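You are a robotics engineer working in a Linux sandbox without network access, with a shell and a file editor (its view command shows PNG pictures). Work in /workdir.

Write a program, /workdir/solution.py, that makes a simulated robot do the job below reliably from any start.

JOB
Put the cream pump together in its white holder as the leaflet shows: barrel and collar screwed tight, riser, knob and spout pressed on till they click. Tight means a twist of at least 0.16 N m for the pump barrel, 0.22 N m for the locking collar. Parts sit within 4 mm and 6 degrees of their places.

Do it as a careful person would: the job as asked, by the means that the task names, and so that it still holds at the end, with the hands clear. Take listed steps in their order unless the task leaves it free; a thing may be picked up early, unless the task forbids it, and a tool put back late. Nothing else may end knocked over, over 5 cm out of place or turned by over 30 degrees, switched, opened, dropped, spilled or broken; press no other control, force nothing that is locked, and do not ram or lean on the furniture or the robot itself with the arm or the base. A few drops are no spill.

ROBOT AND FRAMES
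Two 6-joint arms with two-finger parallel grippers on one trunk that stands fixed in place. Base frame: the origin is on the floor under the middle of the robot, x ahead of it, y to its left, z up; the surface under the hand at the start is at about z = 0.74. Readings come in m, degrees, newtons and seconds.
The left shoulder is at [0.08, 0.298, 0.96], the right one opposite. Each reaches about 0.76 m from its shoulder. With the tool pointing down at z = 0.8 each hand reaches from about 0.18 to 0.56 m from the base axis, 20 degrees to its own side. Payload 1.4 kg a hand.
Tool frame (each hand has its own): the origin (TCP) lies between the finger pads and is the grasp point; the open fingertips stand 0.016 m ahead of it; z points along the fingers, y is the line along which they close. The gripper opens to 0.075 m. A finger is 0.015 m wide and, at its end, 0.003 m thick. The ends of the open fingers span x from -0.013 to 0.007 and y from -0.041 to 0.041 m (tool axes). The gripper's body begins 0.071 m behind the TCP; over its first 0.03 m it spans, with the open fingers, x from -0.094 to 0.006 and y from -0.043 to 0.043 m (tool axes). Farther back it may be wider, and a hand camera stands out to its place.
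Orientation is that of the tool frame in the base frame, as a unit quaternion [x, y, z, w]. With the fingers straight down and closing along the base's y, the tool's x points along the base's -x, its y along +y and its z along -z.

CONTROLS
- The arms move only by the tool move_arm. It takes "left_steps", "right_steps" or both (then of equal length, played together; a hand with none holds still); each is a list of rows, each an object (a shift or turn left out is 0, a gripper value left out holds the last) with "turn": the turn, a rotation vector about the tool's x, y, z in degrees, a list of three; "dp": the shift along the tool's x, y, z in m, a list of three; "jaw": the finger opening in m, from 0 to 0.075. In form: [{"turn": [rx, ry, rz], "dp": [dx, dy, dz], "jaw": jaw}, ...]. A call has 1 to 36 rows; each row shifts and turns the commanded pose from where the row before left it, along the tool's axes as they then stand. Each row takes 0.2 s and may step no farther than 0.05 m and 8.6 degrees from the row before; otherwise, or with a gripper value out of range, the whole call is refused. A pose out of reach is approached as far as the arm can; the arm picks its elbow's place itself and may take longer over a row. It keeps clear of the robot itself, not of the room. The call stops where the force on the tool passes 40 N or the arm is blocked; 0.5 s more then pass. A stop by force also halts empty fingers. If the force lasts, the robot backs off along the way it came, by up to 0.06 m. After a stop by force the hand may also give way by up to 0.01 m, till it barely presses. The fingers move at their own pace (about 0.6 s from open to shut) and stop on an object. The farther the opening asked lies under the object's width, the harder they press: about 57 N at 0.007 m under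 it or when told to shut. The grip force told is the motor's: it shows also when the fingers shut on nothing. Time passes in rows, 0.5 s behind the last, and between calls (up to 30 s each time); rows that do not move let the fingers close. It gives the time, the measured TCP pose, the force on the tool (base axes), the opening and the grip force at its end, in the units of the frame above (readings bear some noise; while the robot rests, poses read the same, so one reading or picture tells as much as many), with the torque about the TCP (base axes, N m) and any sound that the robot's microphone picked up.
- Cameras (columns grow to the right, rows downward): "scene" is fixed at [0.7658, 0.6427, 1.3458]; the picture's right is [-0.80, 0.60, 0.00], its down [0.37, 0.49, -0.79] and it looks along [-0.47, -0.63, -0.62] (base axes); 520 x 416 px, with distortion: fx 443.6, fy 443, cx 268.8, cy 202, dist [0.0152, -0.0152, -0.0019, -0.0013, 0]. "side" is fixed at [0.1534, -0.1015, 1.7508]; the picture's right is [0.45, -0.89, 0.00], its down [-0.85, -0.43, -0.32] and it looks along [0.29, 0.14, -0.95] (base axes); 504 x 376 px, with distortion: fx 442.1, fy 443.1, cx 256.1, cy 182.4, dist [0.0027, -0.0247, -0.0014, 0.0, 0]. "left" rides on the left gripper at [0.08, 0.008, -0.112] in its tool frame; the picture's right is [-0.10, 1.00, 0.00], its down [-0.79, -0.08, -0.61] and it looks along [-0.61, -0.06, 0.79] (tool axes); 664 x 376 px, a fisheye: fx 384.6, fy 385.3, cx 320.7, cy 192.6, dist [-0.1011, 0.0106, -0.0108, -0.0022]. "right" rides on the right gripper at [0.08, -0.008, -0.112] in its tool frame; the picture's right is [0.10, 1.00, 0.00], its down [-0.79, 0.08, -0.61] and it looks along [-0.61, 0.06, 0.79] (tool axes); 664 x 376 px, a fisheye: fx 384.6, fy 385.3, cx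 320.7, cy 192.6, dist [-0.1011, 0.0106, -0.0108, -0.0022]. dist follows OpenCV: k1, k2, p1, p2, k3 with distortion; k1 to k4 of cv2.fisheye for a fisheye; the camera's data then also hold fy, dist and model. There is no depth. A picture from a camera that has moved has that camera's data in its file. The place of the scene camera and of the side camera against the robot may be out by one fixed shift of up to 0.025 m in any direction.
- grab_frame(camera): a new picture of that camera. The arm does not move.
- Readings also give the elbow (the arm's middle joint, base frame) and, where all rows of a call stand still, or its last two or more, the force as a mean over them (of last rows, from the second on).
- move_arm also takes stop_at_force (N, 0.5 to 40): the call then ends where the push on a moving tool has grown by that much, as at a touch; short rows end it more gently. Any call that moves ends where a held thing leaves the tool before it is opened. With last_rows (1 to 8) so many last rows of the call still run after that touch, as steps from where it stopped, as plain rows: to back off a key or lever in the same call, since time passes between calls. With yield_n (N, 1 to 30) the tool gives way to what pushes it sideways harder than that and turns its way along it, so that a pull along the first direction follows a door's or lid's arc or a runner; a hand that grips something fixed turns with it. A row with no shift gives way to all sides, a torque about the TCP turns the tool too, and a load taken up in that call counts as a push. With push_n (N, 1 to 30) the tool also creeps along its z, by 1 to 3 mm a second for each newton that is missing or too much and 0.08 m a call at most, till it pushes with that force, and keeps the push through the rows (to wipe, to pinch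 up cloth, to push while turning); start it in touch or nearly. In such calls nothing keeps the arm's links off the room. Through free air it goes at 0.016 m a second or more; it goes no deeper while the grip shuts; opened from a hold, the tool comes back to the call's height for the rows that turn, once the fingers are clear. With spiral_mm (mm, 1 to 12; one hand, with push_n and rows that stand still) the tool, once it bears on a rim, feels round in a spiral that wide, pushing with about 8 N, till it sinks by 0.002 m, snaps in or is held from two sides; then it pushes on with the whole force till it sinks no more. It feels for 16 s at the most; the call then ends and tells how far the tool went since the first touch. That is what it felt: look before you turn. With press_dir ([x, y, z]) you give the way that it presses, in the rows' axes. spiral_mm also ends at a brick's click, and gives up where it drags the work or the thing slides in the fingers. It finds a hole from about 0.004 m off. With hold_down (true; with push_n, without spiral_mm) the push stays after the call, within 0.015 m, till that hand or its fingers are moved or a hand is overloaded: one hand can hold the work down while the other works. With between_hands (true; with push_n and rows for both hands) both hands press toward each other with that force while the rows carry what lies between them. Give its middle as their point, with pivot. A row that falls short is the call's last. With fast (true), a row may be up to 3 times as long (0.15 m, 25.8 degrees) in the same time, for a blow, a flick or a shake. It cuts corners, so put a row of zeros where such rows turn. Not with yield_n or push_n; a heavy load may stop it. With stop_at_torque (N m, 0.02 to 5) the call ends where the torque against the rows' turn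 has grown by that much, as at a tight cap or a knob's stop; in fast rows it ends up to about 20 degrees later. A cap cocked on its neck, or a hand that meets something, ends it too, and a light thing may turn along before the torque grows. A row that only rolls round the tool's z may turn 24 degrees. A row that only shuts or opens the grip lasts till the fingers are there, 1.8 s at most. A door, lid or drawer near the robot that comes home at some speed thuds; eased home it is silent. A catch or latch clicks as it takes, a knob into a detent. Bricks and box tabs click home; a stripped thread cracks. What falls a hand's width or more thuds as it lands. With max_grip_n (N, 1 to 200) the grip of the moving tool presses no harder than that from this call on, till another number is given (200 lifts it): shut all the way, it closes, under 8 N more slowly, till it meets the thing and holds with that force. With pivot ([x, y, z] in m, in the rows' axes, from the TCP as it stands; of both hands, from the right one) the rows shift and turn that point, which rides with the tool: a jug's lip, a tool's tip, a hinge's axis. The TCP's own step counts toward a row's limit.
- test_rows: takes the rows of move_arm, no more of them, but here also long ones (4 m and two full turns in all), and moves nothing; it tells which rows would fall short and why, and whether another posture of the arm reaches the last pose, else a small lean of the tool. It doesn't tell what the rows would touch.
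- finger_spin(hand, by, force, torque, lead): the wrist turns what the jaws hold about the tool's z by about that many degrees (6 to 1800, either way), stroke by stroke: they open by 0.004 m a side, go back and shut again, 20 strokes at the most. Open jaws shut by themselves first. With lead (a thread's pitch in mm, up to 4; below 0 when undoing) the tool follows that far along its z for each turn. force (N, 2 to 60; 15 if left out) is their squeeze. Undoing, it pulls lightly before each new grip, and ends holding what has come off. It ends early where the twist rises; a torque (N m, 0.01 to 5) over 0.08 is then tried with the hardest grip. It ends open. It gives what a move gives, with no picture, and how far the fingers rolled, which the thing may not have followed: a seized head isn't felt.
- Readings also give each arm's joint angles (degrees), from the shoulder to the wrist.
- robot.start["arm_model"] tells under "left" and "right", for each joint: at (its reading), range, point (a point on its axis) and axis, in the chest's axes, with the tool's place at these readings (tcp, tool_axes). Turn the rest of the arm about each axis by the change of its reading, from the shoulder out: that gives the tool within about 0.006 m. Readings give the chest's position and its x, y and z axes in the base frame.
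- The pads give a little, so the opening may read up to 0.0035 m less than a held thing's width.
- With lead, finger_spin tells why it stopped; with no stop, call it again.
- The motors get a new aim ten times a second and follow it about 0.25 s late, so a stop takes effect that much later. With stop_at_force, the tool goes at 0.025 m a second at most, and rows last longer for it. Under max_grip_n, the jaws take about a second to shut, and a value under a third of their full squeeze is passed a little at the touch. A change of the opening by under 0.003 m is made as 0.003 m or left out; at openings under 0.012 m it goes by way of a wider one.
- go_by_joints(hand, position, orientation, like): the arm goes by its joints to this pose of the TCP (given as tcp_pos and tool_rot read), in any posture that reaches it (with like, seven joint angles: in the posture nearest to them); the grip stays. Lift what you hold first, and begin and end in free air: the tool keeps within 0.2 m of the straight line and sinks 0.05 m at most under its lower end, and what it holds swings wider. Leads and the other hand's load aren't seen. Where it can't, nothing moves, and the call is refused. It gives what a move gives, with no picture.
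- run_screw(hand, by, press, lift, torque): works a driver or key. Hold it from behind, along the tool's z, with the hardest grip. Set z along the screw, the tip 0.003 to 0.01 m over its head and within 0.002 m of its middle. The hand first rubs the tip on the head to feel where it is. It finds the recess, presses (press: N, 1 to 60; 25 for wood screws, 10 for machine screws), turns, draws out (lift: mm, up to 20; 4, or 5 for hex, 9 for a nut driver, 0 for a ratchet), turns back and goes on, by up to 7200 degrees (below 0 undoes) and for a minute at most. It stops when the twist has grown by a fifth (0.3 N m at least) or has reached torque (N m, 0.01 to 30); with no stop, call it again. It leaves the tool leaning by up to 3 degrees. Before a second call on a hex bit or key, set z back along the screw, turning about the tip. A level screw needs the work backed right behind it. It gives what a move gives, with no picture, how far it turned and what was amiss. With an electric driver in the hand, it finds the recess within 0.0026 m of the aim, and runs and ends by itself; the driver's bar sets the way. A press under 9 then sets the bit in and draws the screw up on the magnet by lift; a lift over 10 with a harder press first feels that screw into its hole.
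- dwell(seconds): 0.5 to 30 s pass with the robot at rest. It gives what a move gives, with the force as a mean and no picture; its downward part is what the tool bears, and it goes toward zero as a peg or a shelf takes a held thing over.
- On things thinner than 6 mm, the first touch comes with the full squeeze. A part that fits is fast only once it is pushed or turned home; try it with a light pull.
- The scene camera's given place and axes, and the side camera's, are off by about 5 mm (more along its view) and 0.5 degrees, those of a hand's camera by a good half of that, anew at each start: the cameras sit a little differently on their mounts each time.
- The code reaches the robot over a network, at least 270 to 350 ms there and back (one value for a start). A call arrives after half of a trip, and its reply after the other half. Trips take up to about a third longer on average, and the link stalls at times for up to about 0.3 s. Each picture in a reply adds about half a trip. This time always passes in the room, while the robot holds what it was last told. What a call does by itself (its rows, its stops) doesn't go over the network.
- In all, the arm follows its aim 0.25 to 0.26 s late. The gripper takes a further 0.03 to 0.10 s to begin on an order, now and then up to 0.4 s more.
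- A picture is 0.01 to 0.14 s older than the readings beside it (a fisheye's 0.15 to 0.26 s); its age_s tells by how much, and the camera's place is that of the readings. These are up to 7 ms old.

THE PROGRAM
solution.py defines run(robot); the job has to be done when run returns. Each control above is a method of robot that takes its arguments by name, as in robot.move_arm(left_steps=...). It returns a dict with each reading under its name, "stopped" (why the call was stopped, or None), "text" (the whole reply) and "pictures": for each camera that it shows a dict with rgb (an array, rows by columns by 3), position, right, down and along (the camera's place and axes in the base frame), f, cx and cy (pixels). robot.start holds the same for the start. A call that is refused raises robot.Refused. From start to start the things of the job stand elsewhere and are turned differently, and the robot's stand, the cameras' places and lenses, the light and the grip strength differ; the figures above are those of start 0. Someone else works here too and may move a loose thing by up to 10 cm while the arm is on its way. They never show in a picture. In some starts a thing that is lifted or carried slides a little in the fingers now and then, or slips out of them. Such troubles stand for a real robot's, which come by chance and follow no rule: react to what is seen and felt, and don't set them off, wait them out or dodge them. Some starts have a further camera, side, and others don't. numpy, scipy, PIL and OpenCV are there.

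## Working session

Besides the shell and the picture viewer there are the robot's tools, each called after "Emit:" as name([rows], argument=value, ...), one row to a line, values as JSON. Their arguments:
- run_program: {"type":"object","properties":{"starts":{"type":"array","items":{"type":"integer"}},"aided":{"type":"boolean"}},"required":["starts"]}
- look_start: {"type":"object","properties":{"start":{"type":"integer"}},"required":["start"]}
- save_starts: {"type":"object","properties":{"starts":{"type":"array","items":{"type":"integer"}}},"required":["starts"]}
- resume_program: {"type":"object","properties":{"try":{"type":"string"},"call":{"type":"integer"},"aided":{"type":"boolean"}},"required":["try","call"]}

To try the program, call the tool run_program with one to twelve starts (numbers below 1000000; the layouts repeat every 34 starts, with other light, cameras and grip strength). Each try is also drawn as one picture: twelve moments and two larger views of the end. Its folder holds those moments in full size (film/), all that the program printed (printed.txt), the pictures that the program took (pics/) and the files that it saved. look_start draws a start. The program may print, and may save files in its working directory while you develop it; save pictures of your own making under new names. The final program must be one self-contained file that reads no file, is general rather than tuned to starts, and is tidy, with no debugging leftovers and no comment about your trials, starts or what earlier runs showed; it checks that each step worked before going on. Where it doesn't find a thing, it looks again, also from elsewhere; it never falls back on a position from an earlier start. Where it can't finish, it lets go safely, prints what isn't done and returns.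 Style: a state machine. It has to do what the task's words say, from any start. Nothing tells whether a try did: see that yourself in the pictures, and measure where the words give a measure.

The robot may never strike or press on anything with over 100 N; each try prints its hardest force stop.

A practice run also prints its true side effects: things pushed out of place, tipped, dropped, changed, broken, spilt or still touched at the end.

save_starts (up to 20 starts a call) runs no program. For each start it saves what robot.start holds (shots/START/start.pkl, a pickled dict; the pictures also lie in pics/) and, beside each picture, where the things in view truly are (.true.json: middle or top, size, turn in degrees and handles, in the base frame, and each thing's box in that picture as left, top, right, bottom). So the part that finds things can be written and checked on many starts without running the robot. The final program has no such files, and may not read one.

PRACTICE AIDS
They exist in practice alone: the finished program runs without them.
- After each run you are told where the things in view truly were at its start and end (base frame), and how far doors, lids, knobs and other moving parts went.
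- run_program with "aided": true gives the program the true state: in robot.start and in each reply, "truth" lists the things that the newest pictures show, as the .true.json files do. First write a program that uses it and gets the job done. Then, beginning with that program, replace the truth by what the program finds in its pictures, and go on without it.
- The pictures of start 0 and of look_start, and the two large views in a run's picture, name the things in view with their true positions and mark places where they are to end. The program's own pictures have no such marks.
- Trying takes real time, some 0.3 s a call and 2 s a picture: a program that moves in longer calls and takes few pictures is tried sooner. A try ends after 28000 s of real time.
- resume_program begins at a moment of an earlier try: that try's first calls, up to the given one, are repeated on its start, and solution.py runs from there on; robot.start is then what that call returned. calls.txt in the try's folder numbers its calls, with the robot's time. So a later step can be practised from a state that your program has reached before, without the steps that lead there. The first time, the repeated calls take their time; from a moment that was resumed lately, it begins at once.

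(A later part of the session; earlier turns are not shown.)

```bash
cd /workdir; cat src/72_join.py src/80_job.py; cat dev/log.py
```

```text
# ---------------------------------------------------------------------------------------------
# Skills: fitting a part into the pump.
# ---------------------------------------------------------------------------------------------

PITCH = 3 * MM
TIGHT = 0.55    # N m as read, which includes up to 0.2 N m of the joints' friction
SPIRAL_ANGLES = np.sqrt(np.arange(48) * 4 * np.pi)
SPIRAL = np.c_[np.cos(SPIRAL_ANGLES), np.sin(SPIRAL_ANGLES), 0 * SPIRAL_ANGLES] * SPIRAL_ANGLES[:, None] * 0.19 * MM
NEARBY = np.mgrid[-16:17, -16:17, 0:1].reshape(3, -1).T * 0.25 * MM


def swung(tool, point, angle):
    return about(point, turned(EZ, angle)) @ tool


def gleam(picture, centre, radius):
    """How much brighter than its surroundings a ring about this point is, in grey levels."""
    grey = np.float32(patch_of(picture, centre, 24)[0]).mean(-1)
    bright = cv2.morphologyEx(grey, cv2.MORPH_TOPHAT, cv2.getStructuringElement(cv2.MORPH_ELLIPSE, (9, 9)))
    ring = 24 + (NEARBY[:, None] / MM + radius * round_about(1, 0.3))[..., :2]
    return np.median(sample(bright, ring), 1).max()


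class Fitter(Handler):
    def __init__(self, robot):
        super().__init__(robot)
        self.built = []

    def suppose_seated(self, step, least=(0, 0, 0)):
        """Takes a part to be on its seat to within its play, or to within `least` if that is more."""
        thing, (turn, sideways, height) = self.things[step.part], np.maximum(step.play, least)
        thing.reset(self.things[step.base], step.local)
        thing.doubt((turn, turn, min(turn, 1)), (sideways, sideways, height))

    def refresh(self):
        """Any work on the pump may shift its parts within their play."""
        for step in self.built:
            self.suppose_seated(step)

    def seat_of(self, step):
        """Where the part of a step belongs. A round part may stay turned as it is."""
        thing, seat = self.things[step.part], self.things[step.base].pose() @ step.local
        if thing.parent and thing.shape in SYMMETRIC:
            turn = seat[:3, :3].T @ thing.pose()[:3, :3]
            seat = seat @ turned(EZ, np.arctan2(turn[1, 0] - turn[0, 1], turn[0, 0] + turn[1, 1]))
        return seat

    def offset(self, step):
        """Where the part is, from its seat."""
        return carry(inverse(self.seat_of(step)), self.things[step.part].pose()[:3, 3])

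    def height(self, step):
        return self.offset(step)[2]

    def offer(self, arm, step, attempt):
        """Holds the part just over its opening, while the other hand's camera looks on."""
        ring = round_about(0.02, 0.016) * 0.02
        points = carry(self.seat_of(step), np.vstack([ring + EZ * (step.clear + z) * MM for z in (-25, 25)]))
        thing, base = arm.load, self.things[step.base]
        self.look(arm, base, thing)
        if thing.shape is not BALL and self.watch(arm.partner, points, [base, thing], crosswise(arm.eye(), points), 8 * attempt):
            thing.doubt(2 * MM / thing.shape.radius / DEG, 0.5)     # its tilt shows best from the side
            self.look(arm.partner, base, thing)
        self.align(arm, step, (step.clear + 4) * MM)

    def compare(self, arm, step):
        """Looks at the held part and its base. Tells by how much the belief was off."""
        before = self.offset(step)
        for eye in (arm,) if arm.partner.parked() else (arm, arm.partner):
            self.look(eye, self.things[step.base], arm.load)
        return length((self.offset(step) - before)[:2])

    def align(self, arm, step, height):
        """Brings the part to this height over its seat, by sight."""
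        def settle():
            arm.settle(arm.tool_for(self.seat_of(step) @ shifted(z=height)), point=arm.load.local[:3, 3], tries=3)

        for _ in range(3):
            settle()
            if self.compare(arm, step) < 0.7 * MM:
                break
        settle()

    def withdraw(self, arm, step):
        arm.ease()
        arm.push(EZ * ((step.clear + 15) * MM - self.height(step)), step=8 * MM)
        arm.trim()
        self.check_hold(arm)

    def lower(self, arm, step):
        """Lowers the part, and feels for the opening wherever it is caught on a rim."""
        searches = 0
        for _ in range(50):
            left = self.height(step) - step.low * MM
            depth = min(6 * MM, max(left, 0) + 3 * MM)
            if arm.push(EZ * (arm.strain()[2] - depth), step=3 * MM):
                break
            if self.height(step) < (step.low + 3) * MM:
                if depth < 6 * MM or arm.strain()[2] > 3 * MM:
                    return True
            elif arm.strain()[2] > 4 * MM:
                searches += 1
                if searches > 4 or not (self.feel if step.base == "holder" else self.peck)(arm, step):
                    break
        return False

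    def feel(self, arm, step):
        """Slides the part over the rim in a spiral, pressing lightly, till it sinks."""
        rim = self.height(step)
        offset = (self.seat_of(step) - arm.load.pose())[:3, 3] * (1, 1, 0)
        middle = shifted(*(arm.strain() + offset - 3.2 * MM * EZ)) @ arm.command
        for piece in np.array_split(SPIRAL, 8):
            if arm.play([shifted(*shift) @ middle for shift in piece]):
                return False
            if self.height(step) < rim - 1.8 * MM:
                arm.push(arm.strain() * (1, 1, 0))
                return True
        return False

    def peck(self, arm, step):
        """Takes a new look, and then sets the part down on the likeliest spot of the rim that is
        left, till it sinks. Sliding would rock the pump."""
        touch = arm.hand.reading[2, 3]
        arm.push(EZ * (arm.strain()[2] + 5 * MM))
        self.align(arm, step, self.height(step))
        rim = self.height(step) + touch - arm.hand.reading[2, 3]
        odds, bias = np.exp(-0.5 * (length(NEARBY) / (1.5 * MM)) ** 2), 0
        for _ in range(24):
            aim = NEARBY[odds.argmax()]
            place = self.seat_of(step) @ shifted(*(aim - bias + rim * EZ))
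            over = arm.hand.reading_at(arm.posture_for(arm.tool_for(place)))
            lifted = shifted(z=over[2, 3] + 5 * MM - arm.command[2, 3]) @ arm.command
            if arm.play([lifted] + [shifted(z=rise * MM) @ over for rise in (5, 2, -1, -3, -5)]):
                return False
            if self.height(step) < rim - 1.5 * MM:
                return True
            landed = self.offset(step) * (1, 1, 0)
            odds *= 1 - 0.8 * np.exp(-0.5 * (length(NEARBY - landed) / (0.8 * MM)) ** 2)
            bias += 0.3 * (landed - aim)
        return False

    def free_arc(self, arm, tool, axis):
        """How far the open hand can turn about an upright through this point, clockwise and back."""
        angles = np.arange(-150, 151, 5) * DEG
        postures = arm.hand.kinematics.solve(np.array([swung(tool, axis, angle) for angle in angles]))
        free = arm.hand.leeway(postures) > 3 * DEG
        terrain = self.world.terrain([arm.load], arm.partner.hand)
        free[free] = terrain.room(arm.hand, postures[free], arm.grasp.opening - 2 * MM) > -1 * MM
        return [sign * 5 * DEG * np.argmin(np.r_[free[30 + sign::sign], False]) for sign in (-1, 1)]

    def screw(self, arm, step):
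        """Turns the part clockwise about its axis, stroke by stroke, till it is tight."""
        arm.partner.park()
        thing, hand, seat = arm.load, arm.hand, self.seat_of(step)
        self.refresh()
        tool, axis, top = arm.tool_for(seat), seat[:3, 3], min(self.height(step), step.low * MM)
        end, start = self.free_arc(arm, shifted(z=top / 2) @ tool, axis)
        if start - end < 40 * DEG:
            raise Setback(f"no room to turn the {step.part}")
        angle, turned_by, torque, careful = 0, 0, 0, 0

        def path(first, last, press=0):
            height = max(top - turned_by / (2 * np.pi) * PITCH, 0) - press
            angles = np.linspace(first, last, 2 + int(abs(last - first) / (7 * DEG)))[1:]
            return [shifted(z=height) @ swung(tool, axis, angle) for angle in angles]

        while torque < TIGHT:
            careful = 4 if torque > 0.23 else careful - 1
            piece = 2.5 * DEG if careful > 0 else 16 * DEG
            if angle - piece < end:
                arm.glide(*path(angle, angle))
                arm.jaws(arm.grasp.opening - 2 * MM)
                thing.attach(self.things[step.base])
                arm.glide(*path(angle, start))
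                arm.trim()
                arm.settle(*path(start, start), 1 * MM, tries=2)
                arm.jaws(SHUT)
                thing.reset(hand, inverse(hand.pose()) @ thing.pose())
                angle = start
            if arm.glide(*path(angle, angle - piece, 5 * MM)) or turned_by > 4.5 * 2 * np.pi:
                raise Setback(f"the {step.part} does not get tight")
            angle, turned_by, torque = angle - piece, turned_by + piece, arm.torque_about(axis)

    def press(self, arm, step):
        """Pushes the part down harder and harder till it clicks. The wrist gives way under the
        load and would tip the pump over, so the command is moved against that."""
        hand = arm.hand
        for _ in range(30):
            if arm.clicked or arm.force()[2] > 34 or self.height(step) < -12 * MM:
                break
            place = arm.load.pose()
            upright = self.seat_of(step) @ shifted(z=self.height(step))
            back = blend(place, upright, 0.7) @ inverse(place) @ hand.pose()
            rates = hand.kinematics.rates(hand.posture())
            give = rates[3:].T @ (hand.pose()[2, :3] * -1.5) / STIFFNESS
            give += np.linalg.solve(rates, to_twist(inverse(hand.pose()) @ back))
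            if arm.play([hand.nominal.forward(hand.nominal.solve(arm.command, 0) + give)]):
                break
        if not arm.clicked:
            raise Setback(f"the {step.part} does not click")

    def misfit(self, step):
        """How far the part is off its seat: sideways, in height, and in angle."""
        twist = to_twist(inverse(self.seat_of(step)) @ self.things[step.part].pose())
        return length(twist[3:5]), abs(twist[5]), length(twist[:3])

    def seated(self, step):
        (sideways, height, angle), (turn, _, rise) = self.misfit(step), step.play
        return sideways < 3.5 * MM and height < 3 * max(rise, 1) * MM and angle < max(3 * turn, 5) * DEG

    def measure(self, arm, step):
        """Looks from one side after another where the part that was let go has come to rest, till
        it is seen on its seat. Tells whether it is seen at all."""
        thing, base = self.things[step.part], self.things[step.base]
        self.refresh()
        self.suppose_seated(step)
        if step.gleam:
            arm.partner.park()
            return self.peers_in(arm, step)
        points, found = thing.landmarks(), None
        for attempt in range(arm.partner.parked(), 4):
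            self.suppose_seated(step, (1.5, 1, 3.5))
            if attempt:
                arm.partner.park()
                self.watch(arm, points, [thing], crosswise(arm.eye(), points), 3 * attempt - 3)
            _, fit = self.look(arm if attempt else arm.partner, base, thing)
            if fit.share > GOOD_FIT and thing.height_doubt() < 1.5 * MM:
                found = thing.local
                if self.seated(step):
                    return True
        if found is not None:
            thing.local = found
        return found is not None

    def peers_in(self, arm, step):
        """Looks straight down into the opening for the gleam of the part."""
        thing, (radius, height) = self.things[step.part], step.gleam
        top = EZ * height * MM
        for attempt in range(3):
            points = carry(thing.pose(), top + radius * MM * round_about(1, 1))
            self.watch(arm, points, [thing], lambda views: 30 * (1 + views[:, 2]), 3 * attempt)
            view = View(self.world, arm.hand, arm.picture())
            self.world.learn(view, self.things[step.base])
            if gleam(view.picture, carry(seen(view.camera, thing), top), radius) > 20:
                return True
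        return False




# ---------------------------------------------------------------------------------------------
# The state machine. Each state is a method that returns the next one.
# ---------------------------------------------------------------------------------------------

class Job:
    PATIENCE = 8        # setbacks in one step
    LEGS = 12           # times that a part is set down on the way, in one step

    def __init__(self, robot):
        self.fitter, self.troubles = Fitter(robot), (Setback, robot.Refused)
        self.world, self.things = self.fitter.world, self.fitter.things
        self.steps = list(STEPS)
        self.surveys = self.setbacks = self.legs = 0
        self.arm, self.thing, self.carry = self.fitter.arms["left"], None, None
        self.engaged = self.fastened = False

    @property
    def step(self):
        return self.steps[0]

    def run(self):
        state = self.start
        while state:
            try:
                state = state()
            except self.troubles as trouble:
                print(f"Setback: {trouble}.")
                self.setbacks += 1
                state = self.recover if self.setbacks <= self.PATIENCE else self.finish

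    def start(self):
        self.fitter.calibrate()
        return self.survey

    def survey(self):
        """Finds all things, and looks once more from elsewhere if one is missing."""
        for _ in range(2):
            self.fitter.survey(variety=min(self.surveys, 1))
            self.surveys += 1
            if all(thing.known for thing in self.things.values()):
                break
        return self.plan

    def plan(self):
        """Chooses what to pick up next and where to bring it."""
        holder, part = self.things["holder"], self.things[self.step.part]
        for thing in (holder, self.things["left board"]):
            if not thing.known:
                raise Setback(f"the {thing.name} is not to be seen")
        if not part.known:      # it is not on the table, so it may be in the pump
            self.thing, self.fastened, part.known = part, self.step.means == "weight", True
            return self.check
        self.fitter.refresh()
        self.thing, self.carry = choose_carry(self.world, self.step, self.fitter.seat_of(self.step))
        self.arm = self.fitter.arms[self.carry.hand.name]
        self.legs += not self.carry.to_seat
        return self.fetch if self.legs <= self.LEGS else self.finish

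    def fetch(self):
        self.fitter.pick(self.arm, self.thing, self.carry.grasp)
        return self.insert if self.carry.to_seat else self.shift

    def shift(self):
        """Sets a part down elsewhere, to get it out of the way or to take it anew."""
        self.fitter.set_down(self.arm, self.carry.goal)
        return self.plan

    def insert(self):
        self.fitter.bring(self.arm, self.carry.goal @ shifted(z=(self.step.clear + 18) * MM))
        for attempt in range(3):
            self.fitter.offer(self.arm, self.step, attempt)
            self.arm.clicked = False
            if self.fitter.lower(self.arm, self.step) or self.arm.clicked:
                return self.fasten
            self.fitter.withdraw(self.arm, self.step)
        raise Setback(f"the {self.step.part} does not go in")

    def fasten(self):
        self.engaged = True
        if self.step.means == "screw":
            self.fitter.screw(self.arm, self.step)
        elif self.step.means == "press":
            self.fitter.press(self.arm, self.step)
        self.fastened = True
        return self.check

    def check(self):
        """Lets go, and looks whether the part sits where it belongs."""
        step, thing, fastened = self.step, self.thing, self.fastened
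        if self.arm.load:
            self.arm.release(self.things[step.base])
        in_sight = self.fitter.measure(self.arm, step)
        self.engaged = self.fastened = False
        felt = fastened and step.means != "weight"
        if fastened and self.fitter.seated(step) if in_sight else felt:
            return self.advance
        sideways, height, angle = self.fitter.misfit(step)
        if not in_sight:
            thing.lose()
        elif felt or step.means != "weight" and sideways < 3.5 * MM and angle < 8 * DEG:
            return self.regrip
        thing.attach(None)
        raise Setback(f"the {step.part} is not on its seat")

    def regrip(self):
        """Takes a part that is in but not fast where it stands."""
        self.legs += 1
        hand, grasp = Planner(self.world, self.thing).in_place(self.step)
        self.arm, self.engaged = self.fitter.arms[hand.name], True
        self.fitter.grip(self.arm, self.thing, grasp)
        self.arm.clicked = False
        return self.fasten if self.legs <= self.LEGS else self.finish

    def advance(self):
        print(f"The {self.step.part} is in place.")
        self.fitter.built.append(self.steps.pop(0))
        self.setbacks = self.legs = 0
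        return self.plan if self.steps else self.finish

    def recover(self):
        if self.engaged and self.thing.known:
            return self.check
        self.engaged = self.fastened = False
        self.free_hands()
        return self.survey

    def free_hands(self):
        for arm in self.fitter.arms.values():
            if arm.load and self.engaged:
                arm.release(self.things[self.step.base])
            elif arm.load:
                self.fitter.set_down(arm, arm.origin)
            arm.back_off()

    def finish(self):
        """Leaves the hands empty and clear, and tells how far the job has got."""
        for _ in range(3):
            try:
                self.free_hands()
                for arm in self.fitter.arms.values():
                    arm.park()
                break
            except self.troubles as trouble:
                print(f"Setback: {trouble}.")
        print("Not done: " + ", ".join(step.part for step in self.steps) if self.steps else "The pump is together.")


def run(robot):
    Job(robot).run()
# ---- dev logging wrapper ----
import functools
def rel(a,b): return (to_twist(inverse(a)@b)/spread(1,1)).round(1)
VERBOSE=False
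def note(*a):
    LOG.append(('note',CALLS[0],' '.join(map(str,a))))
_print=print
def print(*a):
    note('PRINT',*a); _print(CALLS[0],*a)
def wrap(cls,name,pre=None,post=None):
    f=getattr(cls,name)
    @functools.wraps(f)
    def g(self,*a,**k):
        if pre: pre(self,*a,**k)
        r=f(self,*a,**k)
        if post: post(r,self,*a,**k)
        return r
    setattr(cls,name,g)
def tilt(t): return angle_between(t[:3,2],-EZ)/DEG
def where(t): p=t.pose(); return '%s %s t%.0f y%.0f'%(t.name,(t.centre()*1e3).round(),angle_between(p[:3,2],EZ)/DEG,heading(p[:3,0])/DEG) if t.known else t.name+' UNKNOWN'
class Pk(pickle.Pickler):
    def persistent_id(s,o):
        if isinstance(o,Spy): return 'ROBOT'
        if isinstance(o,type) and o.__name__=='Refused': return 'REFUSED'
        if isinstance(o,(Shape,Step)) or (isinstance(o,type) and o.__module__==Shape.__module__):
            for k,v in globals().items():
                if v is o: return k
            for i,v in enumerate(STEPS):
                if v is o: return 'STEPS[%d]'%i
        return None
def freeze(job,state):
    import io
    for a in job.fitter.arms.values(): a.reply={k:v for k,v in a.reply.items() if k!='pictures'}
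    b=io.BytesIO(); Pk(b).dump(job); LOG.append(('snap',CALLS[0],state,b.getvalue()))
def thaw(data,robot):
    import io
    class U(pickle.Unpickler):
        def persistent_load(s,k): return robot if k=='ROBOT' else robot.Refused if k=='REFUSED' else eval(k)
        def find_class(s,m,n): return globals()[n] if n in globals() and not m.startswith(('numpy','builtins')) else super().find_class(m,n)
    return U(io.BytesIO(data)).load()
def state_pre(name):
    def pre(job):
        note('==',name,job.step.part if job.steps else '','t=%.0f cpu=%.0f'%(max(a.reply.get('time_s',0) for a in job.fitter.arms.values()),time.process_time()))
        if name in ('plan','insert','fasten','check','survey','recover'): freeze(job,name)
    return pre
for _n,_f in list(vars(Job).items()):
    if callable(_f) and _n not in ('__init__','run','free_hands') and _f.__code__.co_argcount==1: wrap(Job,_n,state_pre(_n))
def plan_post(r,job):
    c=job.carry
    if c: note('  plan',where(job.thing),'|',c.hand.name,'cost %.1f'%c.cost,'at',c.grasp.point*1e3,'tilt %.0f>%.0f'%(tilt(job.thing.pose()@c.grasp.tool),tilt(c.goal@c.grasp.tool)),'seat' if c.to_seat else ('to',(c.goal[:3,3]*1e3).round(),c.goal[2,2].round(1)))
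wrap(Job,'plan',None,plan_post)
wrap(Handler,'survey',None,lambda r,s,*a,**k:[note('    ',where(t)) for t in s.things.values()])
def learn_post(r,w,view,*things):
    note('    look',view.hand.name[0],*['%s %.2f/%.0f'%(t.name,f.share,f.expected) for t,f in zip(things,r)],rel(things[0].pose(),things[-1].pose()) if len(things)>1 else rel(np.eye(4),things[0].local) if things and things[0].held() else where(things[0]) if things else '')
wrap(World,'learn',None,learn_post)
wrap(Handler,'sees',None,lambda r,*a,**k: r or note('    NOT SEEN'))
def arm_state(arm): return 'strain %s F %s gap %.1f'%((arm.strain()/MM).round(1),arm.force().round(),arm.hand.gap*1e3)
def seat_state(s,arm,step): return '%s %s'%(rel(s.seat_of(step),s.things[step.part].pose()),arm_state(arm))
for _n in ('align','offer','lower','feel','peck','screw','press','measure'):
    wrap(Fitter,_n,(lambda n:lambda s,arm,step,*a,**k:note('  >',n,seat_state(s,arm,step)) if n in ('feel','peck') else None)(_n),(lambda n:lambda r,s,arm,step,*a,**k:note('  <',n,r,seat_state(s,arm,step)))(_n))
wrap(Handler,'grip',None,lambda r,s,arm,thing,grasp:note('  < grip',arm_state(arm),'off',rel(inverse(grasp.tool),thing.local)))
wrap(Handler,'watch',None,lambda r,s,arm,*a,**k:note('  < watch',arm.name,r))
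wrap(Arm,'torque_about',None,lambda r,arm,p:LOG.append(('torque',CALLS[0],r)))
RESUME=None
def run(robot):
    robot=Spy(robot)
    try:
        if RESUME:
            L=pickle.load(open(f'/workdir/runs/{RESUME[0]}/log.pkl','rb')); e=[e for e in L if e[0]=='snap' and e[1]==RESUME[1] and e[2]==RESUME[2]][0]
            job=thaw(e[3],robot); CALLS[0]=RESUME[1]; del L
            job.start=getattr(job,RESUME[2])
        else: job=Job(robot)
        job.PATIENCE=3; job.run()
    except BaseException: print(traceback.format_exc()[-900:])
    save_log(); open('notes.txt','w').write(''.join('%d %s\n'%e[1:] for e in LOG if e[0]=='note'))
```

```bash
cd /workdir; cat src/60_search.py
```

```text
# ---------------------------------------------------------------------------------------------
# Finding things whose places aren't known, in several views from above.
# ---------------------------------------------------------------------------------------------

UPRIGHT, INVERTED = np.eye(4), turned(EY, np.pi)
ON_SIDE = [turned(EX, 90 * DEG), turned(EX, -90 * DEG)]


def lying(angle=90):
    return turned(EY, angle * DEG)


# How each shape can rest, first as it stands in the pump.
ATTITUDES = {
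    HOLDER: [UPRIGHT], LEAFLET: [UPRIGHT], BALL: [UPRIGHT],
    BODY: [UPRIGHT, *ON_SIDE, INVERTED], COVER: [UPRIGHT, INVERTED],
    BARREL: [UPRIGHT, lying(), INVERTED], RISER: [UPRIGHT, lying()], SPRING: [UPRIGHT, lying()],
    PLUNGER: [UPRIGHT, lying(96.5)], COLLAR: [UPRIGHT, INVERTED, lying()],
    KNOB: [UPRIGHT, INVERTED, lying(77)], SPOUT: [UPRIGHT, lying(), lying(-90)],
}
COVERING = LEAFLET, CHEST, SCREWS, *GRIPS       # nothing is sought on these
BENCH = np.moveaxis(np.mgrid[0.15:0.83:4 * MM, -0.66:0.6:4 * MM], 0, -1)


def ground_seen(view, spots):
    """Where points of the table fall in a view, and whether the robot leaves them in sight."""
    points = carry(inverse(view.camera.pose()), np.dstack([spots, np.full(spots.shape[:2], TABLE)]))
    pixels = view.picture.project(points)
    visible = view.picture.shows(pixels) & (length(points) < 0.55)
    visible[visible] = ~hidden_by(view.robot, np.zeros(3), points[visible])
    return pixels, visible


def find_boards(views):
    """The rough poses of the two blue boards, the left one first."""
    votes = np.zeros(BENCH.shape[:2], np.float32)
    for view in views:
        pixels, visible = ground_seen(view, BENCH)
        red, _, blue = np.moveaxis(sample(view.picture.rgb, pixels).astype(float), -1, 0)
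        votes += visible * np.where(blue > 1.4 * red + 10, 1, -0.5)
    votes, boards = np.clip(votes, -0.5, 1), []
    around = np.moveaxis(np.mgrid[-40:41, -40:41, 0:1], 0, -1)[:, :, 0] * 4 * MM
    turns = [turned(EZ, yaw * DEG) for yaw in range(-180, 0, 3)]
    stencils = [np.float32(PLATE.distance(around @ turn[:3, :3] - 4 * MM * EZ) < 0) for turn in turns]
    for _ in range(2):
        scores = np.array([cv2.filter2D(votes, -1, stencil / stencil.sum()) for stencil in stencils])
        turn, *spot = np.unravel_index(scores.argmax(), scores.shape)
        if scores.max() > 0.3:
            boards.append(shifted(*BENCH[tuple(spot)], TABLE + 8 * MM) @ turns[turn])
            votes[length(BENCH - BENCH[tuple(spot)]) < 0.14] = -0.5
    return sorted(boards, key=lambda board: -board[1, 3])


class Chart:
    """A view laid flat on the table. For each of several directions it tells where an edge runs
    that no known thing accounts for (above 0), and where none does (below 0)."""
    CELL, SIZE, DIRECTIONS = 2 * MM, 440, 8

    def __init__(self, view):
        self.view, self.eye = view, view.camera.pose()[:3, 3]
        ticks = (np.arange(self.SIZE // 2) * 2 + 0.5 - self.SIZE / 2) * self.CELL
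        pixels, visible = ground_seen(view, self.eye[:2] + np.dstack(np.meshgrid(ticks, ticks, indexing="ij")))
        self.seen = cv2.resize(cv2.erode(np.float32(visible), None, borderValue=0), None, fx=2, fy=2)
        self.open = self.seen.copy()
        smooth = cv2.GaussianBlur(view.picture.rgb.astype(np.float32), (0, 0), 0.8)
        flat = sample(smooth, cv2.resize(np.float32(pixels), None, fx=4, fy=4))
        down, right = (cv2.Scharr(flat, -1, dx, 1 - dx, scale=1 / 32) for dx in (0, 1))
        dd, dr, rr = (cv2.blur(cv2.transform(a * b, np.full((1, 3), 1 / 3)), (3, 3))
                      for a, b in ((down, down), (down, right), (right, right)))
        faint, layers = 0.8 + 2 * view.picture.slopes[2], []
        for angle in np.arange(self.DIRECTIONS) * np.pi / self.DIRECTIONS:
            cos, sin = float(np.cos(angle)), float(np.sin(angle))
            along = abs(dd * cos ** 2 + dr * (2 * cos * sin) + rr * sin ** 2)
            strength = np.maximum(np.sqrt(abs(dd + rr - along)) - 1.2 * np.sqrt(along), 0) ** 2
            merit = cv2.dilate(strength / (strength + 2 * faint ** 2), np.ones((5, 5)))
            merit = cv2.resize(merit, None, fx=0.5, fy=0.5, interpolation=cv2.INTER_AREA)
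            usual = cv2.blur(merit * self.open, (19, 19)) / (cv2.blur(self.open, (19, 19)) + 0.01)
            layers.append((merit - np.maximum(usual, 0.3)) * self.open)
        self.layers = np.array(layers)
        dd, dr, rr = (cv2.blur(product, (3, 3)) for product in (dd, dr, rr))
        crossed = np.maximum(0.45 * (dd + rr) - 0.55 * np.hypot(dd - rr, 2 * dr), 0)
        glitter = crossed / (crossed + 2 * faint ** 2) * (flat[..., 2] < 1.4 * flat[..., 0] + 10)
        self.glitter = cv2.resize(glitter, None, fx=0.5, fy=0.5, interpolation=cv2.INTER_AREA) * self.open

    def cells(self, x, y, z):
        east, north, up = np.float32(self.eye)
        scale = np.float32((up - TABLE) / self.CELL) / np.maximum(up - z, np.float32(0.01))
        row, column = (np.clip(offset * scale + (self.SIZE + 1) / 2, 0, self.SIZE - 1).astype(np.int32)
                       for offset in (x - east, y - north))
        return row, column

    def account_for(self, shape, place):
        """Takes a known thing's edges out, and all that it hides unless things may lie on it."""
        kept = np.ones(self.open.shape, np.float32)
        for solid in shape.solids if shape in COVERING else ():
            cells = np.stack(self.cells(*carry(place, solid.skin(3 * shape.step)).T)[::-1], 1)
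            cv2.fillConvexPoly(kept, cv2.convexHull(cells), 0)
        self.glitter *= cv2.erode(kept, None)
        points = carry(place, shape.outline(carry(inverse(place), self.eye)).points)
        for row, column in zip(*self.cells(*points.T)):
            cv2.circle(kept, (int(column), int(row)), 1 + round(shape.step / 2 / self.CELL), 0, -1)
        self.layers *= kept
        self.open *= kept

    def sparkle(self):
        """A ball mirrors the room, so it has edges in all directions, and there are none round it."""
        distance = np.hypot(*np.mgrid[-10:11, -10:11]) * self.CELL
        within, near, around = (np.float32(zone / zone.sum()) for zone in
                                (distance < 5.5 * MM, distance < 14 * MM, abs(distance - 15 * MM) < 4.5 * MM))
        edges = np.maximum(self.layers.max(0), 0)
        return cv2.filter2D(self.glitter, -1, within - near) - 0.6 * cv2.filter2D(edges, -1, around)

    def evidence(self, shape, attitude, yaws, centres):
        """For each of these centres near one another, and each yaw, the sum along the outline."""
        sight = self.eye - centres.mean(0)
        ring = sketches(shape, attitude, min(round(angle_between(sight, EZ) / (12 * DEG)), 4))
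        rows = ring[np.rint((heading(sight) - yaws) / (2 * np.pi) * len(ring)).astype(int) % len(ring)]
        turns = Rotation.from_rotvec(yaws[:, None] * EZ).as_matrix().transpose(0, 2, 1)
        points, ways = rows[..., :3] @ turns, rows[..., 3:6] @ turns
        rays = sight - points
        flat = ways[..., :2] - rays[..., :2] * ways[..., 2:] / rays[..., 2:]
        layer = np.rint(np.arctan2(flat[..., 1], flat[..., 0]) / np.pi * self.DIRECTIONS).astype(np.int32)
        row, column = self.cells(*(np.float32(centres[:, axis, None, None]) + np.float32(points[..., axis])
                                   for axis in range(3)))
        found = self.layers.take((layer % self.DIRECTIONS * self.SIZE + row) * self.SIZE + column)
        return np.einsum("cyp,yp->cy", found, np.float32(rows[..., 6] * np.minimum(length(flat), 1)))


def resting(shape, attitude):
    """The pose of a shape that rests on z = 0 with its centre over the origin."""
    place = ATTITUDES[shape][attitude] @ shifted(*-shape.centre)
    return shifted(z=-carry(place, shape.skin)[:, 2].min()) @ place


@lru_cache(maxsize=None)
def sketches(shape, attitude, lean):
    """Some points of the outline with their directions and weights, as seen from all round."""
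    place, ring = ATTITUDES[shape][attitude] @ shifted(*-shape.centre), []
    for azimuth in range(0, 360, 20 if lean else 360):
        eye = carry(turned(EZ, azimuth * DEG) @ turned(EY, lean * 12 * DEG), 0.35 * EZ)
        outline = shape.outline(carry(inverse(place), eye))
        ways = outline.ways @ place[:3, :3].T
        weights = np.cumsum(np.where(outline.outer, 1, 0.5) * length(np.cross(ways, unit(eye))))
        count = int(np.clip(shape.radius / (1.5 * MM), 16, 80))
        chosen = np.searchsorted(weights, (np.arange(count) + 0.5) / count * weights[-1])
        ring.append(np.c_[carry(place, outline.points[chosen]), ways[chosen],
                          np.full(count, weights[-1] / count * shape.step / (8 * MM))])
    return np.array(ring)


WITHIN, AROUND = (np.vstack([radius * round_about(radius, step)[:, :2] for radius in radii])
                  for radii, step in (((2, 3.5, 4.6), 1.8), ((9, 12), 3.3)))      # a ball, in millimetres


def patch_of(picture, centre, reach):
    """The picture round a point of the camera's frame, in cells of a millimetre, and their axes."""
    axes, ticks = swing(EZ, unit(centre))[:3, :2], np.arange(-reach, reach + 1) * MM
    return sample(picture.rgb, picture.project(centre + np.dstack(np.meshgrid(ticks, ticks)) @ axes.T)), axes


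def ball_likeness(picture, centres):
    """Above 0 at those of these nearby points that look like a ball: mottled by what it mirrors,
    unlike all round it, and not blue."""
    patch, axes = patch_of(picture, centres.mean(0), 32)
    grey, brush = np.float32(patch).mean(-1), cv2.getStructuringElement(cv2.MORPH_ELLIPSE, (5, 5))
    mottle = cv2.morphologyEx(grey, cv2.MORPH_CLOSE, brush) - cv2.morphologyEx(grey, cv2.MORPH_OPEN, brush)
    middles = ((centres - centres.mean(0)) @ axes / MM + 32)[:, None]
    zones = middles + WITHIN, middles + AROUND
    within, around = (np.float32(sample(patch, zone)) for zone in zones)
    faint = (0.08 * around.mean((1, 2))[:, None] + 2) ** 2
    unlike = np.partition(((within[:, :, None] - around[:, None]) ** 2).mean(-1), 3)[..., 3]
    inner, outer = (1 - 2 * faint / (sample(mottle, zone) ** 2 + 2 * faint) for zone in zones)
    blue = within[..., 2] > 1.4 * within[..., 0] + 10
    return (20 * unlike / (unlike + faint) + 26 * inner - 9 * blue).mean(1) - 18 * outer.mean(1) - 18


def spot_ball(world, views, ball, place, reach):
    """The merit and the pose of the likeliest ball within so many millimetres of a pose."""
    ticks = np.arange(-reach, reach + 1, 1.5) * MM
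    spots = carry(place, BALL.centre) + np.array(list(itertools.product(ticks, ticks, [1.5 * MM])))
    scores = []
    for view in views:
        centres = carry(inverse(view.camera.pose()), spots)
        middle = centres.mean(0)
        if (view.picture.shows(view.picture.project(middle), 10) and length(middle) < 0.5
                and not hidden_by(world.screens(view, [ball]), np.zeros(3), middle - 8 * MM * unit(middle))):
            scores.append(ball_likeness(view.picture, centres))
    merits = np.sum(scores, 0) / (len(scores) + 1) if scores else np.full(len(spots), -20.0)
    for other in world.known():
        if other.shape is BALL and other is not ball:
            merits[length(spots - other.centre()) < 12 * MM] = -20
    weights = np.exp(merits / 2) * (length(spots - spots[merits.argmax()]) < 7 * MM)
    return merits.max(), shifted(*weights @ spots / weights.sum() - BALL.centre - 1.5 * MM * EZ)


def same_place(shape, one, other):
    near = length(carry(one, shape.centre) - carry(other, shape.centre)) < 0.01
    axes = [] if shape is BALL else [2] if shape in SYMMETRIC else [0, 2]
    return near and all(one[:3, axis] @ other[:3, axis] > 0.8 for axis in axes)


class Search:
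    """Finds things in kept views, one after the other. What is found can't mislead any more."""

    def __init__(self, world, views):
        self.world, self.views = world, views
        self.charts = [Chart(view) for view in views]
        self.floor, self.free = np.full(BENCH.shape[:2], TABLE), np.ones(BENCH.shape[:2], bool)
        for piece in [(CHEST, np.eye(4)), *world.pieces()]:
            self.account_for(*piece)

    def account_for(self, shape, place):
        for chart in self.charts:
            chart.account_for(shape, place)
        tops = Terrain([(shape, place)], widest=1).floors(BENCH)[..., 0]
        if shape in COVERING:
            self.free &= tops < TABLE + MM
        elif shape in (BOARD, HOLDER):
            self.floor = np.maximum(self.floor, tops)
        if shape is HOLDER:
            self.free &= abs(BENCH[..., 1] - place[1, 3]) < WORKPLACE

    def busy(self, reach):
        """The free spots that have unexplained edges near them in a good part of their views."""
        edges, seen_from, size = 0, 0, (1 + 2 * int(reach / Chart.CELL),) * 2
        for chart in self.charts:
            cells = chart.cells(BENCH[..., 0], BENCH[..., 1], self.floor + 5 * MM)
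            near = cv2.blur(np.maximum(chart.layers.max(0), 0), size)[cells]
            edges, seen_from = edges + np.minimum(near / 0.1, 1), seen_from + cv2.blur(chart.open, size)[cells]
        return self.free & (edges > 0.45 * seen_from + 0.2)

    def candidates(self, shape, attitude, busy):
        """The likeliest poses of a shape that rests in this attitude, with their scores."""
        place = resting(shape, attitude)
        reach = length(carry(place, shape.skin)[:, :2]).max()
        steps = 1 if shape in SYMMETRIC and abs(place[2, 2]) > 0.99 else int(np.clip(reach / (1.4 * MM), 12, 120))
        yaws = np.arange(steps) * 2 * np.pi / steps
        if shape in (HOLDER, LEAFLET):      # both face the robot
            yaws = yaws[abs(yaws - 1.5 * np.pi) < 30 * DEG]
            busy = busy & (BENCH[..., 0] > 0.2 + reach)
        floor = cv2.blur(np.minimum(self.floor, TABLE + 8 * MM), (1 + 2 * int(reach / (8 * MM)),) * 2)
        spots = np.dstack([BENCH, floor])[busy]
        centres, scores = spots + carry(place, shape.centre), np.zeros((len(spots), len(yaws)), np.float32)
        tiles = np.argwhere(busy) // 20 @ (1000, 1)
        for tile in (tiles == number for number in np.unique(tiles)):
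            for chart in self.charts:
                if shape is LEAFLET or chart.open[chart.cells(*centres[tile].T)].any():
                    scores[tile] += chart.evidence(shape, attitude, yaws, centres[tile])
        found = []
        while len(found) < 6 and scores.max(initial=0) > 0:
            spot, yaw = np.unravel_index(scores.argmax(), scores.shape)
            found.append((scores.max(), shifted(*spots[spot]) @ turned(EZ, yaws[yaw]) @ place))
            near = length(spots - spots[spot]) < max(0.012, 0.4 * reach)
            scores[np.ix_(near, np.cos(yaws - yaws[yaw]) > 0)] = 0
        return found

    def outline_places(self, shape):
        busy = self.busy(np.clip(0.6 * shape.radius, 0.008, 0.04))
        found = [entry for attitude in range(len(ATTITUDES[shape])) for entry in self.candidates(shape, attitude, busy)]
        found.sort(key=lambda entry: -entry[0])
        return [place for score, place in found[:8] if score > 0.45 * found[0][0]]

    def sparkling_places(self):
        scores, seen_from, places = 0, 1, []
        for chart in self.charts:
            cells = chart.cells(BENCH[..., 0], BENCH[..., 1], self.floor + 8 * MM)
            visible = cv2.erode(chart.seen, np.ones((5, 5)))
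            scores, seen_from = scores + (chart.sparkle() * visible)[cells], seen_from + visible[cells]
        scores = scores / seen_from * self.free
        for _ in range(16):
            spot = np.unravel_index(scores.argmax(), scores.shape)
            places.append(shifted(*BENCH[spot], self.floor[spot]))
            scores[length(BENCH - BENCH[spot]) < 0.012] = 0
        return places

    def sights(self, thing, place):
        """Supposes that the thing has about this pose, and gives the views to test that in."""
        thing.reset(None, place)
        edge = thing.shape in GRIPS and np.ptp(self.floor[length(BENCH - thing.centre()[:2]) < thing.shape.radius]) > 0
        tilt = 5 if edge else 0.05 if thing.shape is HOLDER else 0.5
        thing.doubt((tilt, tilt, 3), (2, 2, 2 if edge else 0.7))
        return [(view, thing) for view in self.views if view.shows(thing)]

    def test(self, thing, place):
        """How much better than by chance the views agree with about this pose, and the pose."""
        if thing.shape is BALL:
            return spot_ball(self.world, self.views, thing, place, 6)
        sights = self.sights(thing, place)
        fits = self.world.fit(sights, 0) if sights else []
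        support, expected = sum(fit.support for fit in fits), sum(fit.expected for fit in fits)
        return (support - 0.3 * expected) / np.sqrt(expected + 10), place

    def best_place(self, thing, hints):
        """The likeliest pose of a thing, after its merit. Poses that proved wrong twice are left out."""
        places = self.sparkling_places() if thing.shape is BALL else self.outline_places(thing.shape)
        drift = np.mean([chart.view.camera.pose()[:2, 3] - chart.eye[:2] for chart in self.charts], 0)
        tests = [self.test(thing, place) for place in [*hints, *(shifted(*drift) @ place for place in places)]]
        return max((test for test in tests if sum(same_place(thing.shape, test[1], old) for old in thing.missed_at) < 2),
                   key=lambda test: test[0], default=(0, None))

    def accept(self, thing, place):
        sights, thing.known = self.sights(thing, place), True
        if thing.shape is LEAFLET:          # too rough a model to correct the cameras by
            fit, (view, _) = max(zip(self.world.fit(sights, 0), sights), key=lambda entry: entry[0].support)
            thing.reset(None, view.camera.pose() @ fit.relative)
        elif thing.shape is not BALL:
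            self.world.match(sights, 0)
        self.account_for(thing.shape, thing.pose())
        if thing.name in FITTINGS:
            self.account_for(FITTINGS[thing.name], thing.pose())

    def confirm(self, thing):
        """Takes the thing for known if it is still where it was."""
        merit, place = self.test(thing, thing.pose())
        if merit > 1.5:
            self.accept(thing, place)

    def find(self, things, hints=()):
        """Finds things that may be taken for each other, the clearest first."""
        things = [thing for thing in things if not thing.known]
        while things:
            (merit, place), thing = max(((self.best_place(thing, hints), thing) for thing in things),
                                        key=lambda entry: entry[0][0])
            things.remove(thing)
            if merit > 0:
                self.accept(thing, place)


SEARCH_ORDER = (["leaflet"], ["holder"], ["riser"], ["spout"], ["body"], ["cover"], ["collar"], ["knob"],
                ["barrel"], ["spring", "plunger"], ["first ball"], ["second ball"])
RESTS = {"riser": shifted(0, 0.05, 0), "spout": shifted(0.075, 0.075, 0.016)}      # on the right board


def place_views(world, views):
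    """Finds the boards, and corrects the cameras' poses by them and by what else stands fixed."""
    places = find_boards(views)
    for name, place in zip(("left board", "right board"), places if len(places) == 2 else ()):
        board = world.things[name]
        if not (board.known and same_place(BOARD, board.pose(), place)):
            board.reset(None, place)
            board.doubt((0.02, 0.02, 5), (15, 15, 0.05))
            board.known = True
    anchors = [thing for thing in world.known() if thing.shape in (BOARD, HOLDER)]

    def amount(view):
        return sum(len(seen_outline(view.picture, thing.shape, seen(view.camera, thing), view.robot)) for thing in anchors)

    for view in sorted(views, key=amount, reverse=True):
        sights = [(view, thing) for thing in anchors if view.shows(thing)]
        if sights:
            world.match(sights, view.wobble())


def take_stock(world, views):
    """Finds all that is loose or unknown in these kept views."""
    loose = [thing for thing in world.loose() if thing.known]
    for thing in loose:
        thing.known = False
    place_views(world, views)
    search, board = Search(world, views), world.things["right board"]
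    for thing in loose:
        search.confirm(thing)
    for names in SEARCH_ORDER:
        hints = [board.pose() @ RESTS[name] for name in names if name in RESTS and board.known]
        search.find([world.things[name] for name in names], hints)
```

```bash
cd /workdir/runs; ls 034_start59; cat 034_start59/printed.txt | tail -n 20; tail -n 12 034_start59/calls.txt | cut -c1-200; echo; grep -n "==\|PRINT\|plan" 034_start53/notes.txt | tail -n 40 | cut -c1-170
```

```text
calls.txt
film
film.png
pics
printed.txt
solution.py
116 The body is in place.
123 Setback: the first ball is not on its seat.
189 The first ball is in place.
193 Setback: the second ball is not where it was.
221 556.6 s move_arm
222 558.6 s move_arm
223 558.9 s grab_frame
224 561.8 s move_arm
225 562.2 s grab_frame
226 565.9 s move_arm
227 566.2 s grab_frame
228 569.2 s move_arm
229 569.5 s grab_frame
230 577.5 s move_arm
231 596.5 s move_arm
232 596.8 s grab_frame

186:414 == plan riser t=852 cpu=127
187:414   plan riser [ 500. -238.  810.] t0 y-150 | right cost 1.5 at [ 0.  0. 94.] tilt 30>30 seat
188:414 == fetch riser t=852 cpu=128
194:424 == insert riser t=871 cpu=129
206:445 == fasten riser t=900 cpu=132
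209:453 == check riser t=908 cpu=132
212:457 == advance riser t=913 cpu=132
213:457 PRINT The riser is in place.
214:457 == plan spring t=913 cpu=132
215:457   plan spring [504. 415. 767.] t0 y20 | left cost 1.7 at [ 0.  0. 45.] tilt 30>30 seat
216:457 == fetch spring t=913 cpu=133
222:471 == insert spring t=937 cpu=134
235:494 == fasten spring t=972 cpu=136
236:494 == check spring t=972 cpu=136
240:500 == advance spring t=988 cpu=138
241:500 PRINT The spring is in place.
242:500 == plan plunger t=988 cpu=138
243:500   plan plunger [639. 277. 779.] t1 y-81 | left cost 2.0 at [ 0.  0. 53.] tilt 41>40 seat
244:500 == fetch plunger t=988 cpu=138
250:512 == insert plunger t=1006 cpu=139
260:533 == fasten plunger t=1039 cpu=141
261:533 == check plunger t=1039 cpu=141
264:537 == advance plunger t=1043 cpu=141
265:537 PRINT The plunger is in place.
266:537 == plan cover t=1043 cpu=141
267:537 PRINT Setback: no way to bring the cover.
268:537 == recover cover t=1043 cpu=142
269:537 == survey cover t=1043 cpu=142
285:575 == plan cover t=1148 cpu=151
286:575 PRINT Setback: no way to bring the cover.
287:575 == recover cover t=1148 cpu=152
288:575 == survey cover t=1148 cpu=152
304:612 == plan cover t=1250 cpu=162
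305:612 PRINT Setback: no way to bring the cover.
306:612 == recover cover t=1250 cpu=162
307:612 == survey cover t=1250 cpu=162
323:650 == plan cover t=1358 cpu=171
324:650 PRINT Setback: no way to bring the cover.
325:650 == finish cover t=1358 cpu=171
326:650 PRINT Not done: cover, collar, knob, spout
```

```bash
cd /workdir/runs; grep -n -B12 -A6 "arm was stopped" 034_start57/notes.txt | cut -c1-170; sed -n '47,51p;108,112p' 034_start57/calls.txt | cut -c1-260; echo; grep -n -B10 -A3 "missed the collar" 034_start50/notes.txt | cut -c1-170
```

```text
7-44      body [405. 242. 768.] t0 y-35
8-44      first ball [568. 233. 755.] t0 y0
9-44      second ball UNKNOWN
10-44      barrel [472.  64. 761.] t91 y38
11-44      riser [ 446. -307.  811.] t0 y-92
12-44      spring [525.  23. 767.] t0 y-0
13-44      plunger [296. 153. 777.] t0 y0
14-44      cover [ 264. -399.  751.] t8 y-117
15-44      collar [ 380. -128.  751.] t4 y0
16-44      knob [ 553. -150.  751.] t0 y-0
17-44      spout [ 445. -383.  779.] t1 y-92
18-49   > move_arm None left hand out of reach, approached as far as the arm can: row 11 (row 11: joint 6 at its end (1 is at the shoulder); short by 0.004 m and 1.0 degr
19:49 PRINT Setback: the left arm was stopped.
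20-49 == recover body t=150 cpu=52
21-49 == survey body t=150 cpu=52
22-87      holder [438. -49. 749.] t0 y-90
23-87      left board [489. 245. 744.] t0 y-94
24-87      right board [ 396. -306.  744.] t0 y-92
25-87      leaflet [760.  -0. 872.] t1 y-98
26-87      body [405. 242. 769.] t1 y-35
27-87      first ball [568. 233. 755.] t0 y0
28-87      second ball UNKNOWN
29-87      barrel [473.  64. 761.] t91 y38
30-87      riser [ 446. -307.  812.] t1 y-92
31-87      spring [525.  22. 767.] t0 y-0
32-87      plunger [296. 154. 777.] t1 y0
33-87      cover [ 264. -399.  751.] t9 y-117
34-87      collar [ 380. -128.  754.] t10 y-0
35-87      knob [ 554. -150.  751.] t0 y0
36-87      spout [ 444. -383.  779.] t1 y-92
37-110   > move_arm None right hand out of reach, approached as far as the arm can: row 12 (row 12: joint 6 at its end (1 is at the shoulder); short by 0.006 m and 2.0 de
38:110 PRINT Setback: the right arm was stopped.
39-110 == recover body t=326 cpu=69
40-110 == survey body t=326 cpu=69
41-149      holder [438. -49. 749.] t0 y-90
42-149      left board [489. 245. 744.] t0 y-94
43-149      right board [ 396. -306.  744.] t0 y-92
44-149      leaflet [760.  -0. 872.] t1 y-98
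47 146.0 s move_arm
48 146.4 s grab_frame
49 149.7 s move_arm
50 155.8 s move_arm
51 160.3 s move_arm
108 322.4 s move_arm
109 322.7 s grab_frame
110 326.2 s move_arm
111 332.4 s move_arm
112 336.9 s move_arm

250-504     look l body 0.54/25 cover 0.59/67 [-0.8  9.   0.2 -1.7  0.2 95.9]
251-504   < measure True [-0.8  9.   0.2 -1.7  0.2  0.9] strain [ 0.3  0.1 -0.2] F [-1. -0. -3.] gap 66.5
252-504 == advance cover t=860 cpu=124
253-504 PRINT The cover is in place.
254-504 == plan collar t=860 cpu=124
255-504   plan collar [ 457. -146.  751.] t0 y69 | right cost 6.0 at [ 0.  0. 12.] tilt 10>10 seat
256-504 == fetch collar t=860 cpu=126
257-507     look r collar 0.57/41 collar [ 457. -145.  751.] t0 y69
258-510     look r collar 0.07/79 collar [ 458. -146.  751.] t0 y69
259-513     look r collar 0.08/84 collar [ 458. -146.  751.] t0 y69
260:518 PRINT Setback: missed the collar.
261-518 == recover collar t=888 cpu=127
262-519 == survey collar t=890 cpu=127
263-557      holder [ 390. -101.  748.] t0 y-90
```

```bash
cd /workdir/runs/034_start59; ls pics | tail -n 6; ls film; cat pics/$(ls pics | grep json | tail -n 1) | head -c 900; echo; sed -n '186,196p' calls.txt; cd /workdir; sed -n 1,60p dev/xbase.py | cut -c1-220; cat build.sh
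```

```text
263_right.json
263_right.png
265_right.json
265_right.png
269_right.json
269_right.png
00_0s.png
01_24s.png
02_56s.png
03_83s.png
04_141s.png
05_172s.png
06_224s.png
07_282s.png
08_353s.png
09_415s.png
10_517s.png
11_597s.png
{"position": [0.3406, -0.0565, 0.9013], "right": [-0.0925, 0.9952, 0.0318], "down": [0.6815, 0.04, 0.7307], "along": [0.726, 0.0893, -0.6819], "f": 384.6, "cx": 320.7, "cy": 192.6, "fy": 385.3, "dist": [-0.1011, 0.0106, -0.0108, -0.0022], "model": "fisheye", "age_s": 0.203}
186 463.1 s move_arm
187 464.8 s move_arm
188 467.5 s move_arm
189 467.9 s grab_frame
190 473.0 s move_arm
191 473.4 s grab_frame
192 479.2 s move_arm
193 479.5 s grab_frame
194 486.0 s move_arm
195 490.7 s move_arm
196 491.0 s grab_frame
TN={'valve body':'body','pump barrel':'barrel','riser tube':'riser','return spring':'spring','pump plunger':'plunger','cover plate':'cover','locking collar':'collar','pump knob':'knob','pump spout':'spout'}
def named(truth):
    out={}
    for t in truth:
        if t['name'] in TN: out[TN[t['name']]]=t
        elif t['name']=='valve ball': out['second ball' if 'first ball' in out else 'first ball']=t
        elif t['name']=='drying board': out['left board' if t['centre'][1]>0 else 'right board']=t
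    return out
def aid(c,truth):
    for n,t in named(truth).items():
        th=c.things[n]; R=turned(EZ,t['yaw']*DEG)
        if 'board' in n: th.reset(None,shifted(*t['centre'][:2],0.748)@R); th.doubt((0.02,0.02,0.5),(0.4,0.4,0.05))
        else: th.reset(None,shifted(*t['centre'])@R@shifted(*-th.shape.centre)); th.doubt((t['tilt']+.1,t['tilt']+.1,1),(.6,.6,.6))
        th.known=True
def survey(c,robot):
    for arm in c.arms:
        h=arm.hand; c.world.match_fingers(h,Picture(robot.start['pictures'][arm.name],h.joints,h.gap))
        arm.jaws(0.014); c.world.match_fingers(h,arm.picture())
        for q in SURVEY:
            arm.follow(joint_line(h.posture(),q*(h.side,1,1,1,h.side,h.side)))
            c.look(arm)
        arm.follow(joint_line(h.posture(),arm.parking))
def state(arm,tag=''):
    r=arm.reply; n=arm.name; lag=arm.command[:3,3]-arm.hand.reading[:3,3]
    note(tag,n[0],'tcp',arm.hand.pose()[:3,3]*1e3,'lag',lag*1e3,'F',np.array(r.get(n+'_mean force',r[n+'_force'])),'T',np.array(r[n+'_wrist_torque']),'gap %.1f %.0fN'%(arm.hand.gap*1e3,r[n+'_finger_force']))
def tr(robot,*names):
    for t in robot.truth or []:
        if any(n in t['name'] for n in names): note('   truth',t['name'],t['centre'],t['yaw'],t['tilt'],t['foot_top_z'])
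def rel(a,b):
    return to_twist(inverse(a)@b)/spread(1,1)
def freeze(c,name):
    R=c.arms[0].robot
    for a in c.arms: a.robot=None; a.reply={k:v for k,v in a.reply.items() if k!='pictures'}
    import io
    class P(pickle.Pickler):
        def persistent_id(s,o):
            if isinstance(o,Shape) or (isinstance(o,type) and o.__module__==Shape.__module__):
                for k,v in globals().items():
                    if v is o: return k
            return None
    with open(f'snap_{name}.pkl','wb') as f: P(f).dump(c)
    for a in c.arms: a.robot=R
    note('SNAP',name)
def thaw(path,robot):
    class U(pickle.Unpickler):
        def persistent_load(s,k): return globals()[k]
        def find_class(s,m,n): return globals()[n] if n in globals() and not m.startswith(('numpy','builtins')) else super().find_class(m,n)
    c=U(open(path,'rb')).load()
    for a in c.arms: a.robot=robot
    return c
def run(robot):
    robot=Spy(robot)
    try: experiment(robot)
    except Exception: note(traceback.format_exc()[-900:])
    save_log()
def resume(robot,path):
    c=thaw('/workdir/runs/'+path,robot); return c
def down(arm): return (-arm.hand.pose()[2,:3]).tolist()
def still(arm,n=1,**k):
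    r=arm.play([arm.command],rest=n-1,**k); return r
#!/bin/sh
# ./build.sh -> final ; ./build.sh dev/x.py -> with hooks and that run()
cd /workdir
if [ -z "$1" ]; then cat src/*.py > solution.py; else cat src/*.py dev/hooks.py "$@" > solution.py; fi
python -c "import solution" && wc -l solution.py
```

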